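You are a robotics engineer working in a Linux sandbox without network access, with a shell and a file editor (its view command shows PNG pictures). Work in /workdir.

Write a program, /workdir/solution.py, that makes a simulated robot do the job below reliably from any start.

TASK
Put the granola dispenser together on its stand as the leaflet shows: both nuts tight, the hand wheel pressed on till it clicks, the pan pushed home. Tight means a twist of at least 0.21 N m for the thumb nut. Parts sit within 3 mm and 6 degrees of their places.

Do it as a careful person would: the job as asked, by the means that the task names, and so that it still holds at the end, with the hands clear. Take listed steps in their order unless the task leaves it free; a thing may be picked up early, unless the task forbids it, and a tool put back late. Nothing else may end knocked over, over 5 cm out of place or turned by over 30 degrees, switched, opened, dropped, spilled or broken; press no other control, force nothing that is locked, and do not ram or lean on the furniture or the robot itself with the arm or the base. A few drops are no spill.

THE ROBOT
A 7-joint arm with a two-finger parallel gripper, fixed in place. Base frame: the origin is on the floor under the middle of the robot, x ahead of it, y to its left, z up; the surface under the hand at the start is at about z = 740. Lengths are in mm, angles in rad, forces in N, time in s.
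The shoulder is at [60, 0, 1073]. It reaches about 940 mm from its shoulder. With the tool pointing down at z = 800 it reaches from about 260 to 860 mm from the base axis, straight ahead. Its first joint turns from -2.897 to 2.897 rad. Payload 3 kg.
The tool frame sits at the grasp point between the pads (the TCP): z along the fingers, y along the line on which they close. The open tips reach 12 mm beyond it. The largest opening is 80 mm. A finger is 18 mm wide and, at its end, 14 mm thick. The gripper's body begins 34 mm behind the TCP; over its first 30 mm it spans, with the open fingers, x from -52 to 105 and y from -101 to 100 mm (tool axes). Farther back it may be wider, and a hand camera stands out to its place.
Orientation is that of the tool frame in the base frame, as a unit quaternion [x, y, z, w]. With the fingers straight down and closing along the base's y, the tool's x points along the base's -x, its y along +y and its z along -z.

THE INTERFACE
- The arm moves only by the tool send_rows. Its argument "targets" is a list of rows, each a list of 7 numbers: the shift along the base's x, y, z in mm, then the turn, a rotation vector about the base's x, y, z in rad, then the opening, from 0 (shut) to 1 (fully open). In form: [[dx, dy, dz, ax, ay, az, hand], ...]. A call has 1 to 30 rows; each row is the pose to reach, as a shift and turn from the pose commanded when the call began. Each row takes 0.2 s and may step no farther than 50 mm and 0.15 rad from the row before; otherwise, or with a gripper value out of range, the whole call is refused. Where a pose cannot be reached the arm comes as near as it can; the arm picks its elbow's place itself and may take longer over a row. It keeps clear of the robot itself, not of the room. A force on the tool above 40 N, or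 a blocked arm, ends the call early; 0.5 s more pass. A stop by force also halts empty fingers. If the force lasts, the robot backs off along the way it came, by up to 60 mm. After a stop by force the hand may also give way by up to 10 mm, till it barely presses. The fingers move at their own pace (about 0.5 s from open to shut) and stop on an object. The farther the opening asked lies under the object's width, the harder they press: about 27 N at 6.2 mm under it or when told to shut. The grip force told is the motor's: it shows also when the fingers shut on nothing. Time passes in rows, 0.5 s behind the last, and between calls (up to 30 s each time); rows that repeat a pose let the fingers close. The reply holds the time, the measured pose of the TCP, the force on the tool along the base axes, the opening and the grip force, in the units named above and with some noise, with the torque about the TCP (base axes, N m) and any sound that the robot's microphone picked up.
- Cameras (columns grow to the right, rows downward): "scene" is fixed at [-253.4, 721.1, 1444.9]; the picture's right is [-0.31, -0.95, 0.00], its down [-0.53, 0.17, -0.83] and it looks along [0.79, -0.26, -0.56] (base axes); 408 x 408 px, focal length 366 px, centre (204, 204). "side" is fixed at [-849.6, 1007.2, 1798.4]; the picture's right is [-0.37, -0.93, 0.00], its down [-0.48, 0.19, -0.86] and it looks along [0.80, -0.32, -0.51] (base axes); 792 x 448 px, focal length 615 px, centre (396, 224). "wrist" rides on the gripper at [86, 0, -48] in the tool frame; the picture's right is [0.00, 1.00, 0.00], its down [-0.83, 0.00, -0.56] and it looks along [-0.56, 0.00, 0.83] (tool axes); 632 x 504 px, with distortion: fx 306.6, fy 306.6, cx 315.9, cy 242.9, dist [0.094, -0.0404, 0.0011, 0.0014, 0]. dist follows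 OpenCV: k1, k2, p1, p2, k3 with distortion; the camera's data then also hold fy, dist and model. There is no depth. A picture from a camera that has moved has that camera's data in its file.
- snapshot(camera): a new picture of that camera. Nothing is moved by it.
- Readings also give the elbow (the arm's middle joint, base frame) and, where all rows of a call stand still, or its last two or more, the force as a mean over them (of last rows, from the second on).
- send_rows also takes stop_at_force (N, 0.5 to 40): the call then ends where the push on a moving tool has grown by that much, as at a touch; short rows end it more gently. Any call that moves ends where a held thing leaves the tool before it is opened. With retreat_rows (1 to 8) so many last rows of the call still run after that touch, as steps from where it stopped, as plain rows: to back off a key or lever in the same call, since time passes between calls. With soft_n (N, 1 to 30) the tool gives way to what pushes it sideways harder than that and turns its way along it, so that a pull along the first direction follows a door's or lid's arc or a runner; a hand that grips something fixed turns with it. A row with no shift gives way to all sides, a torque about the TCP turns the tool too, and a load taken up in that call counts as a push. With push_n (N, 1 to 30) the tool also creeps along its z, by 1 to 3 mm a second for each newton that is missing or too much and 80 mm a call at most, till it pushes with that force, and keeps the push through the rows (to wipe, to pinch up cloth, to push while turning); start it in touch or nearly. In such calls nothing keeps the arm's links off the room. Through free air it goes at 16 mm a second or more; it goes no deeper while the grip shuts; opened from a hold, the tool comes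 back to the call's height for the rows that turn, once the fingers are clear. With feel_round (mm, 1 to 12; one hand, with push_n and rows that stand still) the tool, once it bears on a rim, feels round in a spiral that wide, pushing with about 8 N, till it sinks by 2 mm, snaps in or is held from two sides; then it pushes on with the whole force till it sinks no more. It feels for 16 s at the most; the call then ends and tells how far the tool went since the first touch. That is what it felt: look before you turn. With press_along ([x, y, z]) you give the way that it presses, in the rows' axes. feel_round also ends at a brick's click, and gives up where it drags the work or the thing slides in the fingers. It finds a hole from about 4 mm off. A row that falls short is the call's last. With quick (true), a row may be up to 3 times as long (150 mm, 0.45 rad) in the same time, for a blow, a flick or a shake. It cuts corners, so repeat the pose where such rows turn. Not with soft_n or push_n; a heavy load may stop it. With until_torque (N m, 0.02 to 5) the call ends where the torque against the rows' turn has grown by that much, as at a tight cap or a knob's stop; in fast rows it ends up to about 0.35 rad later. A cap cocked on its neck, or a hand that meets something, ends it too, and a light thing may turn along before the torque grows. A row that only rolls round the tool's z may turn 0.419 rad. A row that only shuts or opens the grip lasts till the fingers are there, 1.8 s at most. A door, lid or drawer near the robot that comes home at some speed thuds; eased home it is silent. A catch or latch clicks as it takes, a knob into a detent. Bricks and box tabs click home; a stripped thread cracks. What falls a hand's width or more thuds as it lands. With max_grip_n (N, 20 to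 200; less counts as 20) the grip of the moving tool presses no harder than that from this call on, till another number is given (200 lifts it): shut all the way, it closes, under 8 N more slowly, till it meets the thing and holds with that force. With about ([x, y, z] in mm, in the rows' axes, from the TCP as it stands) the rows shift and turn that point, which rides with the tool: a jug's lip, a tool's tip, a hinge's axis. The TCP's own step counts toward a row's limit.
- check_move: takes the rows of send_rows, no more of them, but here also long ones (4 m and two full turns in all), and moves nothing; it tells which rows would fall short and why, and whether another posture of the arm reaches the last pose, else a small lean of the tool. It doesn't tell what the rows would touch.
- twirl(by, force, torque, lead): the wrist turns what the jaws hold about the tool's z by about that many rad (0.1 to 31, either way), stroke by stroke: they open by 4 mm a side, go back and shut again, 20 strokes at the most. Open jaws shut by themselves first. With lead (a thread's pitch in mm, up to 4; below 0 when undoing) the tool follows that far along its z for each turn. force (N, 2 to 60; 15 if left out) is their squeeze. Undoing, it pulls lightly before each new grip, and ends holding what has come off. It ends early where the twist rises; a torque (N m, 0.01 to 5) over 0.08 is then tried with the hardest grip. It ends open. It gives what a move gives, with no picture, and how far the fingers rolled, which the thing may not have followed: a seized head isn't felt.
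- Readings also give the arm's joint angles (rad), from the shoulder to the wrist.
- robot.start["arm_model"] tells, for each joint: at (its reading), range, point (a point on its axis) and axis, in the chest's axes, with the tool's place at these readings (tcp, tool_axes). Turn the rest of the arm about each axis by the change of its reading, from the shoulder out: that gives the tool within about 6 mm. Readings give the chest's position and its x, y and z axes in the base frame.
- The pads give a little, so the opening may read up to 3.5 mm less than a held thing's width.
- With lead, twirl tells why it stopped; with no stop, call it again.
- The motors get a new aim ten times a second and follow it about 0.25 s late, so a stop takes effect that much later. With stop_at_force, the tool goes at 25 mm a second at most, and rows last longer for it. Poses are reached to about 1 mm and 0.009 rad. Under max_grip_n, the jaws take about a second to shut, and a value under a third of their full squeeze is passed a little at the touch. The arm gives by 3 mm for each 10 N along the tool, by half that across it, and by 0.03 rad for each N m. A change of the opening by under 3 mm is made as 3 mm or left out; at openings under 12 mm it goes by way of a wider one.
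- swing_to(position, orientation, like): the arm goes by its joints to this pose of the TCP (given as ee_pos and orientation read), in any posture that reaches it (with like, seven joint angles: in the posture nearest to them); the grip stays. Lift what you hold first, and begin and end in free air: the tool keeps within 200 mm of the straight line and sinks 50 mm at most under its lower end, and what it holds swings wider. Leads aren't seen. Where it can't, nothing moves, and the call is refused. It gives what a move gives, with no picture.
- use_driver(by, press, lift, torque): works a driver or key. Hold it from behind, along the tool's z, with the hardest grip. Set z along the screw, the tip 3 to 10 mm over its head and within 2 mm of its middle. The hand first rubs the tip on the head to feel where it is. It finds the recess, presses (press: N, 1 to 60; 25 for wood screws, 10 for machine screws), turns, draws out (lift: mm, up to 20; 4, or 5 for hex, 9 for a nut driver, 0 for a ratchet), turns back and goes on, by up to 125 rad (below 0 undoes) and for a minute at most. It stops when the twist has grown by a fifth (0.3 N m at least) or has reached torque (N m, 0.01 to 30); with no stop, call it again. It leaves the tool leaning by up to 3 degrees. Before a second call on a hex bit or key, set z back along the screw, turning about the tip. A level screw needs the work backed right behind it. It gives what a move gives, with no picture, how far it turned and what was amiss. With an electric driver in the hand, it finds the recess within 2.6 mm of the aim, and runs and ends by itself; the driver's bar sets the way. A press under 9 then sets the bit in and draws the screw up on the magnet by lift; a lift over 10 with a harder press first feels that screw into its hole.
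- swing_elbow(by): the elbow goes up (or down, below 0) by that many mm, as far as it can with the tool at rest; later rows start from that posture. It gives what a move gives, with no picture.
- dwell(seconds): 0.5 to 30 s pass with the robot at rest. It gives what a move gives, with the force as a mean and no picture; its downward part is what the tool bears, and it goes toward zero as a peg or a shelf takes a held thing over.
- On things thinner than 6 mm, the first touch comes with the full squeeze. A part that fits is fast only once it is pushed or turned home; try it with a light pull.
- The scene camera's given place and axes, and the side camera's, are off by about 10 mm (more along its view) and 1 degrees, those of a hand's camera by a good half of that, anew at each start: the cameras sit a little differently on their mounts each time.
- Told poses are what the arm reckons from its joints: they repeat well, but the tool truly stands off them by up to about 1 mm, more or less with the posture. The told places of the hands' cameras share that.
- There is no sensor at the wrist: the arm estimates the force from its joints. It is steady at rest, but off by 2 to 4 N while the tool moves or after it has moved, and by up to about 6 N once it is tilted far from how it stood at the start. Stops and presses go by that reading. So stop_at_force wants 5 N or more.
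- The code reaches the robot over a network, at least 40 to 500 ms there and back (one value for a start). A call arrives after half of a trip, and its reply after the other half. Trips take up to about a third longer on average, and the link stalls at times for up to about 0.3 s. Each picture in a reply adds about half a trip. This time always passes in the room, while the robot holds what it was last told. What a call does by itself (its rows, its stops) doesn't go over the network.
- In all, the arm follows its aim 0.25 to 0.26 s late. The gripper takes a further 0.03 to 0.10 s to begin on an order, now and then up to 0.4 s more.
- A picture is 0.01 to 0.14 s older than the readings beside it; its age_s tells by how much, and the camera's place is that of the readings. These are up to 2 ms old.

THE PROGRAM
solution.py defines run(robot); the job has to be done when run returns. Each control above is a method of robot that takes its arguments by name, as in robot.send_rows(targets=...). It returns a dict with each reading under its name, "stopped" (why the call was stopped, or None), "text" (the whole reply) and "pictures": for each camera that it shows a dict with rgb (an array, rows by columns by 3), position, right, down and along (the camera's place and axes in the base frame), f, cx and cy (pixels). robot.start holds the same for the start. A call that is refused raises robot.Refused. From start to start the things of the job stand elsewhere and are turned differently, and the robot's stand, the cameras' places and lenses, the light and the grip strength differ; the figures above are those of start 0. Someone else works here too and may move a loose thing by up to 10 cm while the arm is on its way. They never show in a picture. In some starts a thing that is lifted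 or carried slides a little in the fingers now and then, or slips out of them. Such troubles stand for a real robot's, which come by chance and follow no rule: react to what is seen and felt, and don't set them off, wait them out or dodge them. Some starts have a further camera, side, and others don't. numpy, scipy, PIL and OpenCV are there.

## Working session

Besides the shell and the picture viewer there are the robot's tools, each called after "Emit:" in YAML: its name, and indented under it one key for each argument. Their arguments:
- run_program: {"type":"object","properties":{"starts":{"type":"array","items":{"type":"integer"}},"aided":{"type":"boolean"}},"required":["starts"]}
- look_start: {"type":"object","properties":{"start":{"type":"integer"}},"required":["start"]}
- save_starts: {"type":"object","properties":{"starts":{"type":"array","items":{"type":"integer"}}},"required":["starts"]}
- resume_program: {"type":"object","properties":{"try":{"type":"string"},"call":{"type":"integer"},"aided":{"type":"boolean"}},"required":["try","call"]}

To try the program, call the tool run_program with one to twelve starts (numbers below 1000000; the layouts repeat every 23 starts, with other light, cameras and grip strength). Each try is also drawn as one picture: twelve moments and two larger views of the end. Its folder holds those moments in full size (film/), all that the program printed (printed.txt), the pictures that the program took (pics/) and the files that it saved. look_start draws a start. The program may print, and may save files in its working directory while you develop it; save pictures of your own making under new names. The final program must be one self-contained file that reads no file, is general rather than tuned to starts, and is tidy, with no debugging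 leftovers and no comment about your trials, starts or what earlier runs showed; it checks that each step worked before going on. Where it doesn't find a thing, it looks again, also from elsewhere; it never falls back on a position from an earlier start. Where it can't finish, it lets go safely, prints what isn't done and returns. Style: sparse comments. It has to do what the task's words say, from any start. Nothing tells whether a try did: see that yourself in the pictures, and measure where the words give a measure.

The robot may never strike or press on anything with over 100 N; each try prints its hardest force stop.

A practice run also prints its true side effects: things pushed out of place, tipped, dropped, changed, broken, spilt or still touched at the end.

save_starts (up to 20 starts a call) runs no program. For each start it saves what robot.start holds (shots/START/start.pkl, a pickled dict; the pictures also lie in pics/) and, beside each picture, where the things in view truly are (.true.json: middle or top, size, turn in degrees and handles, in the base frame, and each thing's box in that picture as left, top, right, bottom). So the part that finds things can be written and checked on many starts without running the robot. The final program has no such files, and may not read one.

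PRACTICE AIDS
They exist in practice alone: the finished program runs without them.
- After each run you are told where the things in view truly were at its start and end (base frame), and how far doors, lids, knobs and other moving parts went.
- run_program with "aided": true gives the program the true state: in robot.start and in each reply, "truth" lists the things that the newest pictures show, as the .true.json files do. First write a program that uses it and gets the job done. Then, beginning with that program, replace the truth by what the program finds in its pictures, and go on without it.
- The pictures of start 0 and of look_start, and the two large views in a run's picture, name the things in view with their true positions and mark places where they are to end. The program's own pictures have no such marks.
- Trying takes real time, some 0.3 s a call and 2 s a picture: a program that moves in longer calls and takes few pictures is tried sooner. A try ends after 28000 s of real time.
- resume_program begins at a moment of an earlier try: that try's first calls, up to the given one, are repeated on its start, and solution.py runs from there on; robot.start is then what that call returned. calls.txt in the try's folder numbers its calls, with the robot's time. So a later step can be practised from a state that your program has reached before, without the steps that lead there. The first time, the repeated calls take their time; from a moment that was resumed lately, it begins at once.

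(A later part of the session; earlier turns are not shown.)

```bash
cd /workdir; cat src/d_view.py src/e_fit.py src/e_seek.py
```

```text
# ---------------------------------------------------------------- pictures

def camera_pose(picture):
    T = shift(*picture['position'])
    u, _, v = np.linalg.svd(np.array([picture['right'], picture['down'], picture['along']], float).T)
    T[:3, :3] = u @ v
    return T


class View:
    """A picture of the hand camera, with the poses of the camera and the tool."""

    def __init__(self, picture, tool_pose, camera, opening):
        self.rgb, self.tool, self.camera, self.opening = picture['rgb'], tool_pose, camera, opening
        self.image = self.rgb.astype(np.float32)
        self.focal = np.array([picture['f'], picture.get('fy', picture['f'])])
        self.centre = np.array([picture['cx'], picture['cy']])
        self.dist = np.array(picture.get('dist', np.zeros(5)), float)

    def place_camera(self, camera):
        self.camera = camera
        self.__dict__.pop('fingers', None)

    def project(self, points):
        """Pixels of points given in the camera's frame."""
        z = np.maximum(points[..., 2], 1.0)
        x, y = np.clip(points[..., 0] / z, -1.4, 1.4), np.clip(points[..., 1] / z, -1.2, 1.2)
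        k1, k2, p1, p2, k3 = self.dist
        r2 = x * x + y * y
        radial = 1 + r2 * (k1 + r2 * (k2 + r2 * k3))
        uv = np.stack([x * radial + 2 * p1 * x * y + p2 * (r2 + 2 * x * x),
                       y * radial + p1 * (r2 + 2 * y * y) + 2 * p2 * x * y], -1)
        return uv * self.focal + self.centre - 0.5

    def inside(self, uv, margin=6):
        return np.all((uv > margin) & (uv < np.array(self.rgb.shape[1::-1]) - 1 - margin), -1)

    def normals(self, points, tangents):
        uv = self.project(points)
        along = unit(self.project(points + 0.2 * tangents) - uv)
        return uv, np.stack([-along[..., 1], along[..., 0]], -1)

    @cached_property
    def fingers(self):
        """The pixels that the fingers cover."""
        mask = np.zeros(self.rgb.shape[:2], np.uint8)
        for box in finger_solids(self.opening):
            corners = np.array(list(product(*zip(box.lo, box.hi))))
            uv = self.project(apply(inv(self.camera) @ self.tool @ box.frame, corners))
            cv2.fillConvexPoly(mask, cv2.convexHull(np.round(uv).astype(np.int32)), 1)
        return cv2.dilate(mask, np.ones((5, 5))) > 0

    @cached_property
    def edge_maps(self):
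        """How near each pixel lies to an edge, for eight directions of the edge's normal."""
        log = cv2.GaussianBlur(np.log(self.image + 50), (0, 0), 0.9)
        gx, gy = (cv2.Sobel(log, cv2.CV_32F, k, 1 - k) for k in (1, 0))
        maps = []
        for a in np.arange(8) * np.pi / 8:
            across = np.linalg.norm(gx * np.cos(a) + gy * np.sin(a), axis=2)
            along = np.linalg.norm(gy * np.cos(a) - gx * np.sin(a), axis=2)
            edge = np.clip((across - 1.5 * along - 0.06) / 0.3, 0, 1).astype(np.float32)
            maps.append(cv2.GaussianBlur(cv2.dilate(edge, np.ones((3, 3))), (0, 0), 1.3))
        return np.array(maps)

    def find_edges(self, uv, normal, reach):
        """Offset along each normal to the likeliest edge, and that edge's strength."""
        s = np.arange(-reach - 3, reach + 3.1, 0.5)
        along = np.c_[normal[:, 1], -normal[:, 0]]
        profile = 0
        for k in (-1.5, 0, 1.5):
            at = ((uv + k * along)[:, None] + s[:, None] * normal[:, None]).astype(np.float32)
            profile = profile + cv2.remap(self.image, at[..., 0], at[..., 1], cv2.INTER_CUBIC,
                                          borderMode=cv2.BORDER_REPLICATE) / 3
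        slope = ndimage.gaussian_filter1d(profile, 1.3, axis=1, order=1, mode='nearest') * 2
        g = np.linalg.norm(slope, axis=2) / (profile.mean((1, 2))[:, None] + 60) * 160
        peak = (g[:, 1:-1] >= g[:, :-2]) & (g[:, 1:-1] > g[:, 2:]) & (np.abs(s[1:-1]) <= reach)
        merit = peak * np.minimum(g[:, 1:-1], 12 + 0.2 * g[:, 1:-1]) * np.exp(-(s[1:-1] / reach) ** 2 * 1.5)
        i, rows = merit.argmax(1) + 1, np.arange(len(uv))
        a, b, c = g[rows, i - 1], g[rows, i], g[rows, i + 1]
        offset = s[i] + 0.25 * np.clip((a - c) / np.minimum(a - 2 * b + c, -1e-6), -1, 1)
        return offset, np.where(merit.max(1) > 0, b, 0)


# ---------------------------------------------------------------- fitting shapes to pictures

ON_TABLE = np.array([8, 8, 0.3, 0.002, 0.002, 0.15])
IN_HAND = np.array([1.5, 1.5, 1.5, 0.02, 0.02, 0.02])
SEATED = np.array([1, 1, 1, 0.02, 0.02, 0.02])
FIXED = np.array([0.4, 0.4, 0.25, 0.0005, 0.0005, 0.002])


def outline(solids, pose, view, camera, others, step):
    """The visible edges of a thing: their points, pixels and normals in the picture."""
    to_camera = inv(camera) @ pose
    points, tangents = visible_edges(solids, inv(to_camera)[:3, 3], step, [(s, inv(pose) @ T) for s, T in others])
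    uv, normal = view.normals(apply(to_camera, points), tangents @ to_camera[:3, :3].T)
    seen = view.inside(uv) & (apply(to_camera, points)[:, 2] > 20)
    seen[seen] = ~view.fingers[tuple(np.round(uv[seen]).astype(int).T[::-1])]
    return points[seen], uv[seen], normal[seen]


def fit(solids, guess, views, spread, others=(), reaches=(6, 4, 2.5, 2), step=3.0, play=None):
    """The pose that lays a thing's edges on those in the pictures, and the share of them that is found there.

    spread is the doubt about the guess, in the thing's frame. With play, the doubt about the camera's
    mount, the views' cameras are corrected as well.
    """
    weight = 1 / np.r_[spread, np.full(6, 1e-6) if play is None else play] ** 2
    state, cameras = np.zeros(12), [view.camera for view in views]
    for reach in reaches:
        pose, rows = guess @ nudge(state[:6]), []
        for view, camera in zip(views, cameras):
            camera = camera @ nudge(state[6:])
            points, uv, normal = outline(solids, pose, view, camera, others, step)
            if len(points) < 4:
                continue
            to_camera = inv(camera) @ pose
            seen = apply(to_camera, points)
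            slope = np.stack([np.sum((view.project(seen + 0.01 * e) - uv) * normal, 1) for e in (X, Y, Z)], 1) * 100
            own = slope @ to_camera[:3, :3]
            rows.append(np.c_[own, np.cross(points, own), -slope, -np.cross(seen, slope),
                              np.transpose(view.find_edges(uv, normal, reach))])
        if not rows:
            return guess, 0.0
        rows = np.vstack(rows)
        coarse = np.maximum(1, 0.28 * np.linalg.norm(rows[:, :3], axis=1))
        J, offset, strength = rows[:, :12] / coarse[:, None], rows[:, 12] / coarse, rows[:, 13]
        change = np.zeros(12)
        for _ in range(8):
            w = np.clip((strength - 1.5) / 6, 0, 1) / (1 + ((offset - J @ change) / (reach / 4)) ** 2)
            change = np.linalg.solve(J.T @ (J * w[:, None]) + np.diag(weight), J.T @ (w * offset) - weight * state)
        state += change
    if play is not None:
        for view in views:
            view.place_camera(view.camera @ nudge(state[6:]))
    found = (np.abs(offset - J @ change) < 0.9) & (strength > 2.5)
    return guess @ nudge(state[:6]), found.sum() / (len(found) + 6)


# ---------------------------------------------------------------- finding things

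# Log red/green, log blue/green and log brightness against the table's: means, then spreads.
COLOURS = {
    'table': (0, 0, 0, 0.035, 0.045, 0.45), 'red': (1.15, 0.1, -1.25, 0.42, 0.18, 0.9),
    'yellow': (0.28, -0.76, -0.15, 0.11, 0.25, 0.65), 'wood': (0.26, -0.05, -0.3, 0.075, 0.11, 0.55),
    'green': (-0.45, -0.26, -0.8, 0.12, 0.13, 0.9), 'white': (0.08, 0.16, 0.05, 0.055, 0.075, 0.6),
    'black': (0.07, 0.2, -1.55, 0.09, 0.1, 0.42), 'orange': (0.55, -0.38, -0.6, 0.13, 0.18, 0.8),
    'steel': (0.04, 0.2, -0.4, 0.07, 0.1, 1.1), 'grey': (0.03, 0.22, -0.72, 0.055, 0.065, 0.42),
    'clear': (-0.01, 0.1, -0.27, 0.08, 0.1, 0.45),
}

# The patch by which a thing is spotted: colour, height and radius.
MARKS = {
    'stand': ('grey', 40, 70), 'spout': ('steel', 35, 22), 'housing': ('white', 28, 42), 'paddle': ('red', 25, 20),
    'cover': ('white', 22, 38), 'nut': ('steel', 13, 12), 'wheel': ('black', 20, 16), 'collar': ('green', 20, 26),
    'drainer': ('wood', 18, 36), 'lid': ('black', 11, 45), 'block': ('yellow', 26, 20), 'pan': ('steel', 5, 40),
}


def tints(rgb):
    log = np.log(rgb + 4) - 0.35 * np.log(275 - rgb)
    return np.stack([log[..., 0] - log[..., 1], log[..., 2] - log[..., 1], log[..., 1]], -1)


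def likeness(tint, colour):
    mean, spread = np.split(np.array(COLOURS[colour]), 2)
    return np.exp(-0.5 * np.sum(((tint - mean) / spread) ** 2, -1))


def pixels(view, points):
    uv = view.project(apply(inv(view.camera), points))
    u, v = np.clip(np.round(uv).astype(int), 0, np.array(view.rgb.shape[1::-1]) - 1).T
    return u.T, v.T, view.inside(uv, 2)


def unhidden(view, points, others):
    eye = view.camera[:3, 3]
    u, v, seen = pixels(view, points)
    seen &= ~view.fingers[v, u]
    seen[seen] = cast(others, eye, unit(points[seen] - eye))[0] > np.linalg.norm(points[seen] - eye, axis=1)
    return seen


def colour_marks(solids, pose, view, others, table, offsets=np.zeros((1, 3))):
    """For points on a thing, shifted by each offset: how far the picture has their colour and not the table's."""
    corners = np.vstack([apply(s.frame, [s.lo, s.hi]) for s in solids if not s.drawn])
    aims = apply(pose, np.random.default_rng(0).uniform(corners.min(0), corners.max(0), (200, 3)))
    eye = view.camera[:3, 3]
    rays = unit(aims - eye)
    depth, _, colour = cast([(solids, pose)], eye, rays)
    points, colour = eye + rays[depth < np.inf] * depth[depth < np.inf, None], colour[depth < np.inf]
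    seen = unhidden(view, points, others)
    u, v, _ = pixels(view, points[seen] + offsets[:, None])
    tint, marks = tints(view.image[v, u]) - table.tint, [np.zeros((len(offsets), 3))]
    for name in set(colour[seen]):
        own = tint[:, colour[seen] == name]
        like = likeness(own, name)
        marks.append(like / (like + 0.05 + (name != 'clear') * likeness(own, 'table')))
    return np.hstack(marks)


def judge(solids, guess, views, others, table, spread=ON_TABLE, **options):
    """Fits a thing, and marks the fit from 0 to 1 by edges and colours."""
    pose, share = fit(solids, guess, views, spread, others, **options)
    colours = np.hstack([colour_marks(solids, pose, view, others, table) for view in views]).mean()
    return pose, share * min(1, colours / 0.55)


class Tabletop:
    """The table's tint in the hand camera, and its outline."""

    def __init__(self, views):
        self.tint = np.median(np.vstack([tints(view.image[:250:4, ::4]).reshape(-1, 3) for view in views]), 0)
        grid = np.mgrid[-600:1400:8, -1200:1200:8, 0:1][..., 0].transpose(1, 2, 0) + Z * TABLE
        bare = np.zeros(grid.shape[:2], bool)
        for view in views:
            u, v, seen = pixels(view, grid)
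            bare |= seen & (likeness(tints(cv2.blur(view.image, (5, 5))[v, u]) - self.tint, 'table') > 0.08)
        labels, _ = ndimage.label(ndimage.binary_opening(bare, iterations=3))
        largest = labels == np.bincount(labels[labels > 0]).argmax()
        self.sides = ConvexHull(grid[largest][:, :2]).equations

    def margin(self, points):
        return -np.max(points[..., :2] @ self.sides[:, :2].T + self.sides[:, 2], -1)


def spots(kind, views, others, table, centre, radius, count):
    """The places on the table with most of a thing's colour, each with the view that shows it best."""
    colour, height, size = MARKS[kind]
    step = max(4, size / 5)
    span = np.arange(-radius, radius + step, step)
    grid = np.stack(np.meshgrid(span + centre[0], span + centre[1], [TABLE + height]), -1)[:, :, 0]
    points, votes, weights = grid.reshape(-1, 3), [], []
    for view in views:
        u, v, seen = pixels(view, points)
        eye = view.camera[:3, 3]
        ground = eye + (points - eye) * (eye[2] - TABLE) / (eye[2] - TABLE - height)
        seen[seen] = table.margin(ground[seen]) > 12
        seen[seen] = unhidden(view, ground[seen], others)
        tint = tints(view.image[v, u]) - table.tint
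        like = likeness(tint, colour)
        vote = like / (like + 0.15 + likeness(tint, 'table')) * seen
        inner, outer, share = (ndimage.gaussian_filter(a.reshape(grid.shape[:2]), k * size / step, mode='constant')
                               for a, k in ((vote, 0.55), (vote, 1.6), (seen * 1.0, 0.7)))
        votes.append(inner - 0.8 * outer)
        weights.append(share ** 3 / np.linalg.norm(grid - view.camera[:3, 3], axis=2))
    score, found = np.max(votes, 0), []
    while len(found) < count and score.max() > 0.03:
        p = np.unravel_index(score.argmax(), score.shape)
        found.append((np.r_[grid[p][:2], TABLE], views[np.argmax([w[p] for w in weights])]))
        score[np.linalg.norm(grid - grid[p], axis=2) < size + 10] = 0
    return found


def lattice(span, pitch, u=X, v=Y):
    line = np.linspace(-span, span, 2 * int(span / pitch) + 1)
    return (line[:, None, None] * u + line[:, None] * v).reshape(-1, 3)


def ranked(solids, view, others, table, poses, offsets, step):
    """The poses, each at its best offset, by how well their edges and colours meet the picture's."""
    found = []
    for pose in poses:
        points, _, normal = outline(solids, pose, view, view.camera, others, step)
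        u, v, seen = pixels(view, apply(pose, points) + offsets[:, None])
        way = np.round(np.arctan2(normal[:, 1], normal[:, 0]) / np.pi * 8).astype(int) % 8
        score = (view.edge_maps[way, v, u] * seen).sum(1) / (seen.sum(1) + 8)
        score += colour_marks(solids, pose, view, others, table, offsets).mean(1)
        found.append((score.max(), shift(*offsets[score.argmax()]) @ pose))
    return [pose for _, pose in sorted(found, key=lambda f: -f[0])]


def rough_poses(solids, view, others, table, spot, span, yaws):
    poses = [level(*spot, yaw) for yaw in yaws]
    return ranked(solids, view, others, table, poses, lattice(span, max(2.5, span / 9)), max(4, span / 5))


def seek_in_hand(solids, view, others, table, in_hand):
    """How a part lies in the fingers, where it may have slid or pivoted, and the share of its edges found."""
    def refined(guess):
        return fit(solids, guess, [view], IN_HAND, others, (10, 6, 4, 3, 2), 1.5)

    fits = [refined(view.tool @ in_hand)]
    if fits[0][1] < 0.7:
        poses = [view.tool @ turn(Y * a) @ in_hand for a in np.arange(-0.5, 0.51, 0.025)]
        offsets = lattice(12, 0.9, view.tool[:3, 0], view.tool[:3, 2])
        fits += map(refined, ranked(solids, view, others, table, poses, offsets, 3)[:5])
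    pose, share = max(fits, key=lambda f: f[1] + 0.06 * (f is fits[0]))
    return inv(view.tool) @ pose, share


def seek(kind, views, others, table, centre, radius, yaws=None, count=7):
    """The best upright pose of a thing within radius of centre, and a mark from 0 to 1 for it."""
    solids, size = SOUGHT.get(kind, SOLIDS[kind]), MARKS[kind][2]
    if yaws is None:
        yaws = [0] if kind in ROUND else np.arange(0, 2 * np.pi / REPEATS.get(kind, 1), min(0.2, 5.5 / size))
    best, best_mark = None, 0.0
    for spot, view in spots(kind, views, others, table, centre, radius, count):
        for guess in rough_poses(solids, view, others, table, spot, 0.7 * size + 6, yaws)[:3]:
            pose, mark = judge(solids, guess, views, others, table, step=max(3, size / 14))
            if mark > best_mark:
                best, best_mark = pose, mark
        if best_mark > 0.72:
            break
    return best, best_mark


def seek_leaflet(views, stand, table):
    """The leaflet's board is an obstacle behind the work: white inside its border, and not outside."""
    board = SOLIDS['leaflet'][0]
    half, along, up = board.hi[0], np.linspace(-1, 1, 17), np.linspace(15, 120, 4)
    inner, outer = (apply(board.frame, [(half * a, 0, -k) for a in along]
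                          + [(side * (half + k), 0, h) for side in (-1, 1) for h in up]) for k in (-7, 7))
    offsets = np.mgrid[-500:500:10, 60:400:7, 0:1].reshape(3, -1).T
    whites = [cv2.blur(likeness(tints(view.image) - table.tint, 'white'), (3, 3)) for view in views]
    found = []
    for yaw in np.arange(-0.4, 0.41, 0.04):
        contrast, seen = 0, 1e-6
        for view, white in zip(views, whites):
            (u, v, a), (s, t, b) = (pixels(view, apply(stand, apply(turn(Z * yaw), p) + offsets[:, None]))
                                    for p in (inner, outer))
            clear = a & b & ~view.fingers[v, u] & ~view.fingers[t, s]
            contrast, seen = contrast + (white[v, u] - white[t, s]) * clear, seen + clear
        score = np.mean(contrast / seen, 1)
        found.append((score.max(), stand @ level(*offsets[score.argmax()], yaw)))
    return fit(SOLIDS['leaflet'], max(found, key=lambda f: f[0])[1], views, ON_TABLE, step=8, reaches=(8, 5, 3))
```

```bash
cd /workdir; cat src/f_arm.py src/g_move.py src/h_cell.py
```

```text
# ---------------------------------------------------------------- the arm's geometry

def tool(point, heading, tilt=0.0):
    """A tool pose: the hand camera looks along the heading and the fingers lean that way by tilt."""
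    return shift(*point) @ turn(Z * heading) @ turn(Y * (np.pi - tilt))


def back(T, distance):
    return T @ shift(z=-distance)


def raised(T, height):
    return shift(z=height) @ T


def skin(xs, ys, zs, r, step=11):
    """Balls of radius r that line a box."""
    axes = [np.linspace(a + r, b - r, max(2, int((b - a - 2 * r) / step + 1.8))) for a, b in (xs, ys, zs)]
    grid = np.stack(np.meshgrid(*axes, indexing='ij'), -1)
    shell = np.ones(grid.shape[:3], bool)
    shell[1:-1, 1:-1, 1:-1] = False
    return np.c_[grid[shell], np.full(shell.sum(), r)]


def hand_balls():
    camera = skin(both(13), both(13), (-28, 0), 4)
    camera[:, :3] = apply(shift(86, 0, -48) @ turn(Y * -0.596), camera[:, :3])
    balls = [skin(both(21), both(102), (-64, -34), 6), skin(both(27), both(100), (-100, -64), 12, 18),
             skin((-52, -20), both(19), (-88, -36), 5), camera]
    balls.append([(x, 0, -92 + (x - 25) * 0.42, 9) for x in range(30, 90, 10)])
    balls.append([(30 * np.cos(a), 30 * np.sin(a), -112, 15) for a in np.arange(12) * np.pi / 6])
    balls.append([(0, 0, z, 46) for z in range(-140, -240, -22)] + [(0, -62, -120, 28), (0, 60, -100, 15)])
    return np.vstack(balls)


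def finger_balls(opening):
    balls = [(x, opening / 2 + y, z, 3) for x in (-6, 0, 6) for y in (3, 11) for z in (9, 3, -3)]
    balls += [(x, opening / 2 + y, z, 5) for x in (-5.5, 5.5) for y, z in ((13, -11), (16, -19), (20, -27))]
    balls = np.array(balls, float)
    return np.vstack([balls, balls * [1, -1, 1, 1]])


def body_balls(solids):
    points = edge_points(solids, Z * 1e4, 10)[0]
    return np.c_[points, np.ones(len(points))]


def placed(T, balls):
    return np.c_[apply(T, balls[:, :3]), balls[:, 3]]


HAND = hand_balls()


class Kinematics:
    def __init__(self, start):
        model = start['arm_model']
        chest = shift(*start['chest position'])
        chest[:3, :3] = np.array(start['chest axes']).T
        self.zero = np.array(model['at'])
        self.low, self.high = np.array(model['range']).T + [[0.04], [-0.04]]
        self.points, self.axes = apply(chest, model['point']), unit(model['axis']) @ chest[:3, :3].T
        self.home = shift(*model['tcp'])
        self.home[:3, :3] = Rotation.from_matrix(np.array(model['tool_axes']).T).as_matrix()
        self.home = chest @ self.home
        self.shoulder = self.points[0]

    def forward(self, q):
        """The tool's pose, and each joint's point and axis."""
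        T, points, axes = np.eye(4), np.empty((7, 3)), np.empty((7, 3))
        for i in range(7):
            points[i], axes[i] = T[:3, :3] @ self.points[i] + T[:3, 3], T[:3, :3] @ self.axes[i]
            step = turn(self.axes[i] * (q[i] - self.zero[i]))
            step[:3, 3] = self.points[i] - step[:3, :3] @ self.points[i]
            T = T @ step
        return T @ self.home, points, axes

    def azimuth(self, point):
        return np.arctan2(point[1] - self.shoulder[1], point[0] - self.shoulder[0])

    def around(self, azimuth, radius, z):
        return np.array([self.shoulder[0] + radius * np.cos(azimuth), self.shoulder[1] + radius * np.sin(azimuth), z])

    def stretch(self, T):
        """The least distance from shoulder to wrist for this tool pose."""
        flange = T[:3, 3] - 207 * T[:3, 2] - self.shoulder
        along = flange @ T[:3, 2]
        return np.hypot(along, np.linalg.norm(flange - along * T[:3, 2]) - 88)

    def within_reach(self, T, limit=700):
        inward = -unit(np.r_[T[:2, 3] - self.shoulder[:2], 0])
        for _ in range(12):
            T = shift(*inward * max(0, self.stretch(T) - limit)) @ T
        return T

    def solve(self, T, seed=None):
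        """Joint angles for a pose, elbow up unless a seed is given; None if there are none."""
        if self.stretch(T) > 718:
            return None
        if seed is None:
            azimuth = self.azimuth(T[:3, 3] - 207 * T[:3, 2])
            roll = wrap(azimuth - np.arctan2(-T[0, 1], T[1, 1]) + 0.785) - 0.785
            seed = np.array([azimuth, 0.4, 0, 1.8, 0, 0.9, roll])
        q = np.array(seed, float)
        for _ in range(80):
            now, points, axes = self.forward(q)
            error = np.r_[(T[:3, 3] - now[:3, 3]) / 300, cv2.Rodrigues(T[:3, :3] @ now[:3, :3].T)[0][:, 0]]
            if np.abs(error).max() < 5e-4:
                return q
            J = np.vstack([np.cross(axes, now[:3, 3] - points).T / 300, axes.T]) * [1, 1, 0.25, 1, 1, 1, 1]
            step = J.T @ np.linalg.solve(J @ J.T + 2e-4 * np.eye(6), error) * [1, 1, 0.25, 1, 1, 1, 1]
            q = np.clip(q + step / max(1, np.abs(step).max() / 0.3), self.low, self.high)
        return None

    def balls(self, q, on_tool):
        T, points, axes = self.forward(q)
        wrist, elbow, flange = points[4], points[3], T[:3, 3] - 207 * T[:3, 2]
        links = [wrist, (wrist + flange) / 2] + [wrist + k * (elbow - wrist) for k in (0.6, 0.75, 0.9, 1)]
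        links += [wrist + 72 * axes[5] + k * (elbow - wrist) for k in (0, 0.15, 0.3, 0.45)]
        return np.vstack([placed(T, on_tool), np.c_[links, np.full(len(links), 58)]])


def clearance(balls, things, limit=60.0):
    """The least distance from the balls to the table and to the (solids, pose) pairs."""
    least = min(limit, (balls[:, 2] - balls[:, 3]).min() - TABLE)
    low = balls[balls[:, 2] - balls[:, 3] < TABLE + 340 + limit]
    for solids, T in things:
        close = low[np.linalg.norm(low[:, :2] - T[:2, 3], axis=1) < 360]
        for solid in solids:
            if solid.drawn or not len(close):
                continue
            local = apply(inv(T @ solid.frame), close[:, :3])
            near = np.maximum(solid.lo - local, local - solid.hi).max(1) - close[:, 3] < least
            if near.any():
                least = min(least, (solid.distance(local[near]) - close[near, 3]).min())
    return least


# ---------------------------------------------------------------- moving

class Failed(Exception):
    """A step that didn't work."""


class Slipped(Failed):
    """The held part has left the fingers."""


def blend(A, B, k):
    T = turn(rotvec(B @ inv(A)) * k) @ A
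    T[:3, 3] = A[:3, 3] + (B[:3, 3] - A[:3, 3]) * k
    return T


def paced(poses, step, swing):
    """Resamples a run of poses into rows that speed up and slow down gently."""
    lengths = [max(d / step, a / swing) for d, a in map(gap, poses[:-1], poses[1:])]
    marks = np.r_[0, np.cumsum(np.maximum(lengths, 1e-6))]
    ramp = 3 if step > 8 else 1
    n = int(marks[-1] + ramp) if marks[-1] > 1 / ramp else 1
    speed = np.minimum(1, (np.minimum(np.arange(n), np.arange(n)[::-1]) + 1) / ramp)
    rows = []
    for s in np.cumsum(speed) / speed.sum() * marks[-1]:
        i = min(np.searchsorted(marks, s), len(poses) - 1)
        rows.append(blend(poses[i - 1], poses[i], (s - marks[i - 1]) / (marks[i] - marks[i - 1])))
    return rows


class Arm:
    """Keeps the measured pose, the commanded one (aim), and the hand camera's told and true mounts."""

    def __init__(self, robot):
        self.robot, self.kin, self.grip, self.clicked = robot, Kinematics(robot.start), 1.0, False
        self.note(robot.start)
        self.told_mount = self.mount = inv(self.pose) @ camera_pose(robot.start['pictures']['wrist'])

    def note(self, reply):
        self.reply = reply
        self.pose = shift(*reply['ee_pos'])
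        self.pose[:3, :3] = Rotation.from_quat(reply['orientation']).as_matrix()
        self.aim = self.pose
        self.joints, self.opening = np.array(reply['joint angles']), reply['opening']
        self.force = np.array(reply['contact_force'])
        self.clicked |= 'snap' in reply['text'] or 'click' in reply['text']
        if 'left the tool' in (reply.get('stopped') or ''):
            raise Slipped('it slipped out of the fingers')
        return reply

    def send(self, poses, **options):
        """Runs through the poses; False if the arm was stopped or fell short."""
        for first in range(0, len(poses), 30):
            part = poses[first:first + 30]
            rows = [[*map(float, T[:3, 3] - self.aim[:3, 3]), *map(float, rotvec(T @ inv(self.aim))), self.grip]
                    for T in part]
            reply = self.note(self.robot.send_rows(targets=rows, **options))
            distance, angle = gap(self.pose, part[-1])
            if reply['stopped'] or ('out of reach' in reply['text'] and distance > 3):
                return False
            if np.linalg.norm(self.force) > 4 and 'push_n' not in options:
                self.aim = part[-1]
            elif distance < 1.6 and angle < 0.02:
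                self.aim = blend(part[-1], self.pose, 0.25)
        return True

    def line(self, T, step=20.0, **options):
        return self.send(paced([self.aim, T], step, min(0.1, step / 80)), **options)

    def set_opening(self, opening, **options):
        self.grip = float(np.clip(opening / 80, 0, 1))
        self.send([self.aim] * 3, **options)

    def roll(self, opening, start, angle, **options):
        """Sets the opening, goes to the start and turns about the tool's z."""
        self.grip = opening / 80
        steps = np.linspace(0, angle, int(abs(angle) / 0.37) + 2)
        return self.send([self.aim] + [start @ turn(Z * a) for a in steps], **options)

    def take_posture(self, joints):
        try:
            self.note(self.robot.swing_to(position=self.aim[:3, 3].tolist(), like=joints.tolist(),
                                          orientation=Rotation.from_matrix(self.aim[:3, :3]).as_quat().tolist()))
        except self.robot.Refused:
            pass

    def snapshot(self):
        picture = self.robot.snapshot(camera='wrist')['pictures']['wrist']
        self.pose = camera_pose(picture) @ inv(self.told_mount)
        return View(picture, self.pose, self.pose @ self.mount, self.opening)


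# ---------------------------------------------------------------- the work place

def kind(name):
    return name.split()[-1]


def turns(name):
    """The turns about its axis that leave a part as it was."""
    return [turn(Z * a) for a in np.arange(24 if kind(name) in ROUND else 1) * np.pi / 12]


class Cell:
    """What stands where, and the arm's ways between it."""

    def __init__(self, robot):
        self.arm = Arm(robot)
        self.kin = self.arm.kin
        self.poses, self.mounted = {}, {}
        self.held = self.in_hand = self.table = None

    def things(self, *without):
        poses = {**self.poses, **{name: self.poses['stand'] @ T for name, T in self.mounted.items()}}
        return [(SOLIDS[kind(name)], T) for name, T in poses.items() if name not in without]

    def on_tool(self):
        balls = [HAND, finger_balls(self.arm.opening)]
        if self.held:
            balls.append(placed(self.in_hand, body_balls(SOLIDS[kind(self.held)])))
        return np.vstack(balls)

    def routes(self, start, goal):
        def hub(T, radius, z):
            azimuth = self.kin.azimuth(T[:3, 3])
            return shift(*self.kin.around(azimuth, radius, z) - T[:3, 3]) @ T

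        def above(T, z):
            return self.kin.within_reach(raised(T, max(0, z - T[2, 3])))

        yield []
        top = max(start[2, 3], goal[2, 3])
        for height in (0, 40, 90, 150, 230):
            for vias in ([above(start, top + height)], [above(goal, top + height)],
                         [above(start, top + height), above(goal, top + height)]):
                yield vias
            for lead in ([], [above(start, start[2, 3] + 60)], [back(start, 60)]):
                z = max(top + height, TABLE + 180)
                yield lead + [hub(start, 500, z), hub(goal, 500, z)]
                yield lead + [hub(start, 500, z), hub(goal, 500, z), back(goal, 60)]

    def plan(self, goal, margin):
        on_tool, things = self.on_tool(), self.things()
        first, last = self.kin.solve(self.arm.aim), self.kin.solve(goal)
        if first is None or abs(first[6] - self.arm.joints[6]) > 2:
            first = self.kin.solve(self.arm.aim, self.arm.joints)
        if first is None or last is None:
            return None
        ends = [(self.kin.forward(q)[0], clearance(self.kin.balls(q, on_tool), things)) for q in (first, last)]

        def is_clear(q):
            T = self.kin.forward(q)[0]
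            need = min(margin, *(room - 2 + 0.15 * gap(T, end)[0] for end, room in ends))
            return clearance(self.kin.balls(q, on_tool), things, margin + 1) >= need

        for vias in self.routes(self.arm.aim, goal):
            stops = [first, *map(self.kin.solve, vias), last]
            if any(q is None for q in stops):
                continue
            path = [q for a, b in zip(stops, stops[1:])
                    for q in np.linspace(a, b, int(np.abs((b - a) * [1, 1, 1, 1, .5, .5, .2]).max() / 0.03) + 2)[1:]]
            if all(map(is_clear, path[::5] + path)):
                return path
        return None

    def travel(self, goal):
        """Goes to a pose by a way that keeps clear of everything known."""
        path = self.plan(goal, 30) or self.plan(goal, 12)
        if not path:
            raise Failed('no free way')
        poses = [self.arm.aim] + [self.kin.forward(q)[0] for q in path[:-1]] + [goal]
        self.move(paced(poses, 30 if self.held else 40, 0.12))
        if np.abs(self.arm.joints - path[-1]).max() > 0.4:
            self.arm.take_posture(path[-1])

    def move(self, poses):
        if not self.arm.send(poses):
            raise Failed(f"the arm was stopped ({self.arm.reply['stopped'] or 'out of reach'})")

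    def line(self, T, step=20.0):
        self.move(paced([self.arm.aim, T], step, min(0.1, step / 80)))

    def viewpoint(self, point, swing, tilt, distance):
        """The tool pose that aims the camera at a point."""
        T = tool(np.zeros(3), self.kin.azimuth(point) + swing, tilt)
        return self.kin.within_reach(shift(*point - apply(T @ self.arm.mount, Z * distance)) @ T)

    def look_from(self, T):
        self.travel(T)
        return self.arm.snapshot()

    def overview(self, azimuth, radius=500):
        return [self.look_from(tool(self.kin.around(a, radius, TABLE + 370), a, 0.0))
                for a in azimuth + np.array([-0.42, 0, 0.42])]

    def find_stand(self):
        scene = self.arm.robot.start['pictures']['scene']
        eye, along = np.array(scene['position']), np.array(scene['along'])
        first = self.kin.azimuth(eye + along * (TABLE - eye[2]) / along[2])
        for azimuth in first + np.array([0, 0.15, -0.8, 0.8]):
            views = self.overview(azimuth)
            self.table = Tabletop(views)
            for view in views[1], views[0], views[2]:
                ahead = self.kin.azimuth(view.tool[:3, 3])
                pose, mark = seek('stand', [view], [], self.table, self.kin.around(ahead, 700, 0), 280,
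                                  yaws=ahead - np.pi / 2 + np.arange(-0.8, 0.81, 0.08), count=4)
                if mark > 0.5:
                    self.poses['stand'] = pose
                    return views
        raise Failed('the stand was not found')

    def remount(self, mount, views):
        self.arm.mount = mount
        for view in views:
            view.place_camera(view.tool @ mount)

    def calibrate(self, views):
        """Fits the stand together with the hand camera's mount; gives the share of edges in the worst view."""
        solids, stand, rows, shifts = SOLIDS['stand'], self.poses['stand'], [np.eye(5) * 0.1], [np.zeros(5)]
        for view in views:
            guess = rough_poses(solids, view, [], self.table, stand[:3, 3], 27, [yaw_of(stand)])[0]
            pose, share = fit(solids, guess, [view], ON_TABLE, step=5)
            ray = pose[:3, 3] + 60 * Z - view.camera[:3, 3]
            along_ray = np.c_[np.eye(2), -ray[:2] / ray[2]]
            rows.append(share ** 2 * np.c_[np.eye(2), -along_ray @ view.tool[:3, :3]])
            shifts.append(share ** 2 * (pose - stand)[:2, 3])
        error = np.linalg.lstsq(np.vstack(rows), np.concatenate(shifts), rcond=None)[0]
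        self.remount(shift(*error[2:]) @ self.arm.mount, views)
        stand = fit(solids, level(*stand[:2, 3] + error[:2], TABLE, yaw_of(stand)), views, ON_TABLE * [1, 1, 0.05, 1, 1, 1],
                    reaches=(12, 9, 6, 4, 3, 2, 2), play=np.array([6, 6, 6, 0.012, 0.012, 0.012]))[0]
        self.remount(inv(views[0].tool) @ views[0].camera, views)
        self.poses['stand'] = stand
        return [fit(solids, stand, [view], FIXED / 100, reaches=[2])[1] for view in views]

    def survey(self):
        views = self.find_stand()
        self.poses['leaflet'] = seek_leaflet(views, self.poses['stand'], self.table)[0]
        middle = apply(self.poses['stand'], Z * 90)
        close = [self.look_from(self.viewpoint(middle, *way))
                 for way in ((2.7, -0.5, 290), (1.3, -0.2, 290), (0, 0.25, 300), (-1.4, -0.2, 290))]
        if not any(min(self.calibrate(views + close)[3:]) > 0.6 for _ in range(3)):
            raise Failed('the stand was not seen well')
        for name in ('paddle', 'tag', 'collar', 'hopper', 'lid', 'cover', 'housing', 'pan', 'spout', 'wheel',
                     'left nut', 'right nut'):
            self.search(name, views, self.poses['stand'][:3, 3], 520)

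    def search(self, name, views, centre, radius):
        """Notes where a loose part stands in the views; False if it isn't seen."""
        holder = HOLDERS.get(name)
        pose, mark = seek(holder or kind(name), views, self.things(name, holder), self.table, centre, radius)
        if mark < 0.45:
            return False
        if REPEATS.get(holder or name) == 2 and pose[:3, 1] @ self.poses['stand'][:3, 1] < 0:
            pose = pose @ turn(Z * np.pi)
        if holder:
            self.poses[holder], pose = pose, raised(pose, PERCH[name])
        self.poses[name] = pose
        return True
```

```bash
cd /workdir; cat src/i_grips.py src/j_plan.py src/k_hand.py src/l_job.py
```

```text
# ---------------------------------------------------------------- grips and seats

class Grip:
    """A tool pose in a part's frame, the part's width there, and the pose and opening with which to come."""

    def __init__(self, pose, width, opening, cost):
        self.pose = self.entry = pose
        self.width, self.opening, self.cost = width, min(opening, 80), cost

    def askew(self, vector, cost):
        """The same grip entered askew: the part turns into it as the fingers shut."""
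        grip = Grip(self.pose, self.width, self.opening, self.cost + cost)
        grip.entry = shift(*self.pose[:3, 3]) @ turn(vector) @ shift(*-self.pose[:3, 3]) @ self.pose
        return grip


def pinches(point, headings, tilts, width, floor, cost=0.0):
    """Grips at each heading and tilt, raised so that the fingers' corners stay above the floor."""
    grips = []
    for heading, tilt, room in product(headings, np.radians(tilts), (8, 4)):
        z = max(point[2], floor + 12 * np.cos(tilt) + 8.7 * abs(np.sin(tilt)))
        grips.append(Grip(tool((*point[:2], z), heading, tilt), width, width + 2 * room,
                          cost + 2.3 * abs(tilt) + (8 - room) / 4))
    return grips


LENGTHWISE, CROSSWISE = (0, np.pi), (np.pi / 2, -np.pi / 2)
SLIGHT, STEEP = (0, 10, -10, 20, -20), (0, 10, 20, 25, 30, 35, -10, -20, -30, -35, -40, -45, -50, -55)

GRIPS = {
    'spout': pinches((0, 0, 40), [0], SLIGHT, 48, 28.5),
    'housing': pinches((0, 0, 29), LENGTHWISE, SLIGHT, 58, 2),
    'paddle': pinches((0, 0, 44), CROSSWISE, SLIGHT, 25.6, 31) + pinches((0, 0, 42), LENGTHWISE, [0], 47.4, 30, 1),
    'cover': pinches((0, 0, 28), LENGTHWISE, SLIGHT, 58, 2),
    'nut': pinches((0, 0, 16), [0], [0], 28, 2),
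    'wheel': pinches((0, 0, 18), [0], (-40, -45), 36.6, 2.5),
    'collar': pinches((0, 0, 26), [0], SLIGHT, 56, 15),
    'hopper': pinches((0, 51, 104), [0], STEEP, 2.5, 0) + pinches((0, -51, 104), [0], STEEP, 2.5, 0),
    'lid': pinches((0, 0, 28), [0], STEEP, 21.8, 16.5),
    'tag': pinches((-16, 0, 37), [0], (5, 10, 15, 20, 30), 3.6, 20)
    + pinches((-16, 0, 37), [np.pi], (-10, -20, -30, -40), 3.6, 20),
    'pan': pinches((0, -64, 0), [np.pi / 2], (15, 20), 26, 2),
}
GRIPS['tag'] += [grip.askew(X * a, 30 * a) for grip in GRIPS['tag'][::2] for a in np.radians((5, 10, 16, 22, 27))]

# Holds by which a thing that can't be taken where it stands is slid over the table.
DRAWS = {name: pinches((0, 0, z), headings, STEEP, width, 2.5) for name, z, headings, width in (
    ('spout', 18, [0], 37), ('housing', 18, LENGTHWISE, 58), ('cover', 16, LENGTHWISE, 58), ('nut', 14, [0], 28),
    ('wheel', 17, [0], 36.6), ('collar', 20, [0], 56), ('paddle', 24, CROSSWISE, 46.4))}
DRAWS['lid'] = GRIPS['lid']
DRAWS['pan'] = [grip for y, width in ((-58.5, 22), (48.8, 2.5))
                for grip in pinches((0, y, 0), LENGTHWISE, STEEP, width, 3.5)]
DRAWS['block'] = pinches((0, 0, 14), CROSSWISE, STEEP + (5, 15, -15), 70, 2)[::2]
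DRAWS['block'] += [grip.askew(Z * 0.17, 1.5) for grip in DRAWS['block']]

AXLE = 152.0
SEATS = {
    'spout': shift(z=87.3), 'housing': shift(z=115), 'paddle': shift(z=AXLE - PADDLE_AXIS),
    'cover': shift(z=159), 'left nut': shift(-STUD_X, 0, 167.2), 'right nut': shift(STUD_X, 0, 167.2),
    'wheel': shift(0, -35, AXLE) @ turn(X * np.pi / 2), 'collar': shift(z=185.2), 'hopper': shift(z=185.6),
    'lid': shift(z=289.8), 'pan': shift(0, 4, BASE_TOP), 'tag': shift(SLOT_X, SLOT_Y, BASE_TOP),
}

# How far from its seat a part begins to go in.
ENTRY = {'spout': 27, 'housing': 68, 'paddle': 28, 'cover': 24, 'nut': 16, 'wheel': 17, 'collar': 14, 'hopper': 23,
         'lid': 8, 'pan': 6.5, 'tag': 16}


# ---------------------------------------------------------------- choosing grips

class Planner(Cell):
    def pose_cost(self, T, opening, things, way=None):
        """How awkward a tool pose is, with the last stretch of its way in; inf if it can't be taken."""
        q = self.kin.solve(T)
        if q is None:
            return np.inf
        body, tips, fingers = 20, 3, finger_balls(opening)
        for distance in (0, 12, 30, 55):
            at = back(T, distance) if way is None else shift(*way * distance) @ T
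            joints = self.kin.solve(at, q)
            if joints is None:
                return np.inf
            body = clearance(self.kin.balls(joints, HAND), things, body)
            tips = clearance(placed(at, fingers), things, tips)
            if body < 2.5 or tips < 0.5:
                return np.inf
        stretch = max(0, self.kin.stretch(T) - 690) / 16
        stop = max(0, 0.3 - min((q - self.kin.low).min(), (self.kin.high - q).min())) * 8
        return 12 / body + (3 - tips) * 0.5 + stretch ** 2 + stop + 0.15 * abs(q[6])

    def best_turn(self, name, pose, grip_pose, opening, things, way=None):
        """The cheapest of a part's equal poses for this grip, with its cost."""
        things = things + [(SOLIDS[kind(name)], pose)]
        options = [pose @ T for T in turns(name)]
        costs = [self.pose_cost(T @ grip_pose, opening, things, way) for T in options]
        return min(costs), options[int(np.argmin(costs))]

    def choose_grip(self, name, pose, target, things, limit=np.inf):
        """The cost of the grip that serves best both at the part's pose and at its target, and that grip."""
        best = limit, None, None
        for grip in sorted(GRIPS[kind(name)], key=lambda g: g.cost):
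            if grip.cost + 1.2 > best[0]:
                break
            cost, turned = self.best_turn(name, pose, grip.entry, grip.opening, things)
            if cost + grip.cost < best[0]:
                cost += self.best_turn(name, target, grip.pose, grip.width + 8, self.things(name), target[:3, 2])[0]
                if cost + grip.cost < best[0]:
                    best = cost + grip.cost, grip, turned
        return best

    def choose_draw(self, name, target):
        """A hold on a part or its block, and a slide over the table after which the part can be taken."""
        mover = HOLDERS.get(name, name)
        start, things = self.poses[mover], self.things(name, mover)
        holds = []
        for grip in DRAWS.get(kind(mover), []):
            cost, pose = self.best_turn(mover, start, grip.entry, grip.opening, self.things(mover))
            holds.append((cost + grip.cost, grip, pose))
        holds = sorted((hold for hold in holds if hold[0] < np.inf), key=lambda hold: hold[0])[:4]
        body = body_balls(SOUGHT.get(mover, SOLIDS[kind(mover)]))
        inward, best = self.kin.azimuth(start[:3, 3]) + np.pi, (np.inf, None, None, None)
        lengths, spins = ((40, 25), (0, 0.2, 0.4)) if mover != name else ((70, 110, 150, 35), (0, 0.5, -0.5))
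        for spin, swerve, length in product(spins, (0, -0.5, 0.5, -1, 1), lengths):
            way = length * np.array([np.cos(inward + swerve), np.sin(inward + swerve), 0])
            slides = [shift(*start[:3, 3] + k * way) @ turn(Z * k * spin) @ shift(*-start[:3, 3])
                      for k in np.linspace(0, 1, 7)[1:]]
            if any(clearance(placed(raised(T @ start, 5), body), things) < 3.9 for T in slides):
                continue
            for cost, grip, pose in holds:
                ends = pose @ grip.entry, slides[-1] @ pose @ grip.pose
                cost = max(cost, *(grip.cost + self.pose_cost(blend(*ends, k), grip.opening, things)
                                   for k in (0.33, 0.67, 1)))
                if cost < best[0]:
                    rest = things + [(SOLIDS[mover], slides[-1] @ start)] if mover != name else things
                    cost += self.choose_grip(name, slides[-1] @ self.poses[name], target, rest, best[0] - cost)[0]
                    if cost < best[0] - 0.3:
                        best = cost, grip, pose, slides[-1]
                    break
        return best


# ---------------------------------------------------------------- picking and placing

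class Handler(Planner):
    def relocate(self, name):
        """Looks for a loose part again: round where it was, then over the whole table."""
        last = self.poses.pop(name, None)
        self.poses.pop(HOLDERS.get(name), None)
        if last is not None:
            spot = np.r_[last[:2, 3], TABLE]
            for swing, tilt in ((0, -0.2), (0.7, 0.0)):
                if self.search(name, [self.look_from(self.viewpoint(spot, swing, tilt, 400))], spot, 170):
                    return
        stand = self.poses['stand'][:3, 3]
        for swing, radius in ((0.1, 500), (-0.25, 380), (0.3, 580)):
            if self.search(name, self.overview(self.kin.azimuth(stand) + swing, radius), stand, 650):
                return
        raise Failed('it was not found')

    def confirm(self, name, view):
        """Refits a loose part in a close view; False if it isn't where it was."""
        holder = HOLDERS.get(name)
        for what in (holder, name) if holder else (name,):
            guess = raised(self.poses[holder], PERCH[name]) if holder and what == name else self.poses[what]
            pose, mark = judge(SOUGHT.get(what, SOLIDS[kind(what)]), guess, [view], self.things(name, holder),
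                               self.table, reaches=(12, 8, 5, 3, 2), step=2.0)
            if mark < 0.42:
                return False
            self.poses[what] = pose
        return True

    def grasp(self, name, mover, grip, turned):
        """Looks at a thing once more and shuts the fingers on it; False if it wasn't there to be held."""
        arm, turning = self.arm, inv(self.poses[mover]) @ turned
        arm.set_opening(grip.opening)
        view = self.look_from(back(turned @ grip.entry, 60))
        if not self.confirm(name, view):
            self.relocate(name)
            return False
        T = self.poses[mover] @ turning @ grip.entry
        if gap(T, turned @ grip.entry)[0] > 8 or self.pose_cost(T, grip.opening - 1, self.things()) == np.inf:
            return False
        self.line(back(T, 55), 10)
        if arm.line(back(T, 30), 5, stop_at_force=8) and arm.line(T, 2.5, stop_at_force=7):
            arm.set_opening(0)
            if -4.5 < arm.opening - grip.width < 3 and arm.opening > 0.3:
                return True
            arm.set_opening(grip.opening)
        arm.line(back(arm.pose, 60))
        return False

    def draw(self, name, grip, turned, slide):
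        """Slides a part, or the block that it stands in, to where the part can be taken."""
        mover = HOLDERS.get(name, name)
        if self.grasp(name, mover, grip, turned):
            start = self.arm.aim
            self.arm.line(raised(slide @ turned @ grip.pose, 0.7), 8)
            for what in {name, mover}:
                self.poses[what] = self.arm.pose @ inv(start @ inv(grip.entry) @ grip.pose) @ self.poses[what]
            self.arm.set_opening(grip.opening)
            self.line(back(self.arm.aim, 60))

    def pick(self, name, target):
        for _ in range(8):
            if name not in self.poses:
                self.relocate(name)
            cost, grip, turned = self.choose_grip(name, self.poses[name], target, self.things(name))
            if cost > 6:
                other, *draw = self.choose_draw(name, target)
                if other < cost:
                    self.draw(name, *draw)
                    continue
            if grip is None:
                raise Failed('no grip within reach')
            if self.grasp(name, name, grip, turned):
                self.held, self.in_hand, self.grip = name, inv(grip.pose), grip
                del self.poses[name]
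                self.line(raised(self.arm.aim, 14), 4)
                self.line(raised(self.arm.aim, 45), 15)
                return
        raise Failed('it could not be gripped')

    def assembly(self, without=None):
        return sum((moved(SOLIDS[kind(name)], T) for name, T in self.mounted.items() if name != without),
                   SOLIDS['stand'])

    def sight(self):
        """Measures, in one picture, how the part lies in the fingers and where the stand is."""
        view = self.arm.snapshot()
        solids = SOLIDS[kind(self.held)]
        self.in_hand, share = seek_in_hand(solids, view, self.things(), self.table, self.in_hand)
        others = [(solids, view.tool @ self.in_hand)] + self.things('stand', *self.mounted)
        stand, share = fit(self.assembly(), self.poses['stand'], [view], FIXED, others, (5, 3, 2), 2.0)
        if share > 0.4:
            self.poses['stand'] = stand

    def tool_at(self, seat, height=0.0):
        """The tool pose that holds the part this high over its seat."""
        return self.poses['stand'] @ seat @ shift(z=height) @ inv(self.in_hand)

    def height_over(self, seat):
        return (inv(self.poses['stand'] @ seat) @ self.arm.pose @ self.in_hand)[2, 3]

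    def turned_seat(self, seat):
        """The seat, turned as suits the held part best."""
        stand = self.poses['stand']
        cost, pose = self.best_turn(self.held, stand @ seat, inv(self.in_hand), self.grip.width + 8, self.things(),
                                    (stand @ seat)[:3, 2])
        if cost == np.inf:
            raise Failed('its place is out of reach')
        return inv(stand) @ pose

    def bring(self, seat, height):
        """Carries the part to this height over its seat and lines it up."""
        self.travel(self.tool_at(seat, height + 25))
        self.sight()
        self.line(self.tool_at(seat, height), 8)
        self.sight()

    def lower(self, seat, entry, force=6):
        """Lowers the part into its seat, slowly where it may touch; gives the height at which it stopped."""
        self.line(self.tool_at(seat, entry + 3), 3)
        before, height = np.inf, entry + 3
        while height > 0.8 and before - height > 1:
            heights = [height]
            while heights[-1] > -3:
                heights.append(heights[-1] - (1.2 if heights[-1] > entry - 5 or heights[-1] < 6 else 2.5))
            self.arm.send([self.tool_at(seat, h) for h in heights[1:]], stop_at_force=force)
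            before, height = height, self.height_over(seat)
        return height

    def feel(self, seat):
        """Feels round for the way in, and goes on there; gives the height reached."""
        way = -(self.poses['stand'] @ seat)[:3, 2]
        self.arm.send([self.arm.aim] * 2, push_n=7, feel_round=3, press_along=way.tolist())
        self.arm.aim = self.arm.pose
        return self.height_over(seat)

    def press(self, seat, force):
        """Pushes the part on into its seat, then eases off."""
        heights = np.arange(self.height_over(seat) - 0.5, -12, -0.8)
        self.arm.send([self.tool_at(seat, h) for h in heights], stop_at_force=force)
        height = self.height_over(seat)
        self.arm.line(self.tool_at(seat, height + 0.8), 2)
        return height

    def insert(self, seat, enough):
        """Takes the held part into its seat till it stands no higher than is enough; gives that height."""
        entry = ENTRY[kind(self.held)]
        self.bring(seat, entry + 8)
        for _ in range(5):
            height = self.lower(seat, entry)
            if height > entry - 2.5:
                height = self.feel(seat)
            if height < enough:
                return height
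            self.line(self.tool_at(seat, entry + 6), 6)
            self.sight()
        raise Failed('it does not go in')

    def let_go(self):
        self.arm.set_opening(self.grip.width + 9)
        self.held = None
        self.line(back(self.arm.aim, 12), 5)
        self.line(back(self.arm.aim, 40))

    def measure(self, name, spread=SEATED):
        """Where a mounted part is seen on the stand, and the share of its edges found."""
        view, seat, solids = self.arm.snapshot(), self.mounted[name], SOLIDS[kind(name)]
        rest = self.assembly(name)
        stand, share = fit(rest, self.poses['stand'], [view], FIXED, [(solids, self.poses['stand'] @ seat)],
                           (5, 3, 2), 2.0)
        stand = stand if share > 0.4 else self.poses['stand']
        pose, share = fit(solids, stand @ seat, [view], spread, [(rest, stand)], (10, 6, 4, 3, 2), 1.5)
        return inv(stand) @ pose, share


# ---------------------------------------------------------------- the steps of the leaflet

PITCH, SWEEP, NUT_GAP, TIGHT = 1.25, 0.85, 36, 0.32
ON_STUD = np.array([0.3, 0.3, 3, 0.002, 0.002, 0.002])


class Job(Handler):
    def put(self, name, seat=None, enough=2.0, force=0):
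        seat = SEATS[name] if seat is None else seat
        self.pick(name, self.poses['stand'] @ seat)
        seat = self.turned_seat(seat)
        self.insert(seat, enough)
        if force:
            self.press(seat, force)
        self.mounted[name] = seat
        self.let_go()
        self.measure(name)

    def screw_on(self, name):
        arm = self.arm
        self.pick(name, self.poses['stand'] @ SEATS[name])
        seat = min((SEATS[name] @ turn(Z * a) for a in (0, np.pi)), key=lambda T: max(
            self.pose_cost(self.tool_at(T @ turn(Z * a)), NUT_GAP, self.things()) for a in (-SWEEP, 0, SWEEP)))
        height = self.insert(seat @ turn(Z * SWEEP), 11)
        self.mounted[name], self.held, self.in_hand = seat, None, inv(self.grip.pose)

        def go_back(angle):
            now = yaw_of(inv(self.poses['stand'] @ seat) @ arm.pose @ self.in_hand)
            arm.roll(NUT_GAP, self.tool_at(seat @ turn(Z * now), height), now - angle)

        while height > 1.3:
            arm.roll(0, arm.aim, 2 * SWEEP, until_torque=0.6)
            height -= PITCH * SWEEP / np.pi
            go_back(SWEEP)
        self.mounted[name] = seat @ shift(z=height)
        self.measure(name, ON_STUD)
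        self.mounted[name] = seat
        def true():
            arm.snapshot()
            return [(t['centre'], t['yaw']) for t in self.truth if t['name'] == 'thumb nut' and t['centre'][2] > 900]
        last, same = true(), 0
        for _ in range(12):
            go_back(0.75)
            reply = arm.note(arm.robot.twirl(by=1.5, force=20, torque=0.24, lead=PITCH))
            height = max(0, height - PITCH * 0.75 / np.pi)
            now = true()
            L('TRUE', now, reply['stopped'])
            same += now == last
            last = now
            if same > 1:
                break
        if name == 'left nut':
            for opening in (36, 0):
                go_back(0.75)
                arm.set_opening(opening)
                for _ in range(8):
                    arm.send([arm.aim @ turn(Z * a) for a in (0.05, 0.1, 0.15)])
            L('TRUE', true())
            for by, force, torque in ((1.0, 20, 0.15), (1.0, 40, 0.24), (2.0, 15, 0.24), (1.5, 8, 0.3), (1.5, 20, 0.05)):
                go_back(0.75)
                reply = arm.note(arm.robot.twirl(by=by, force=force, torque=torque, lead=PITCH))
                L('TRUE', true(), reply['stopped'], yaw_of(inv(self.poses['stand'] @ seat) @ arm.pose @ self.in_hand))
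        go_back(0)
        self.measure(name, ON_STUD)
        self.let_go()

    def slide_in(self, name):
        arm, home = self.arm, SEATS[name]
        self.put(name, shift(y=-40) @ home)
        stand = self.poses['stand']

        def behind(short):
            return stand @ tool((0, -78.8 - short, 25), np.pi / 2, 0.44)

        self.travel(back(behind(52), 30))
        arm.set_opening(0)
        self.line(behind(52), 8)
        arm.line(behind(-6), 2.5, stop_at_force=10)
        L('pan', _six(inv(stand) @ arm.pose))
        arm.line(behind(-10), 1, stop_at_force=25)
        L('pan', _six(inv(stand) @ arm.pose))
        self.mounted[name] = home
        self.line(behind(10), 4)
        self.line(back(arm.aim, 40))
        arm.set_opening(80)
        self.measure(name)
```

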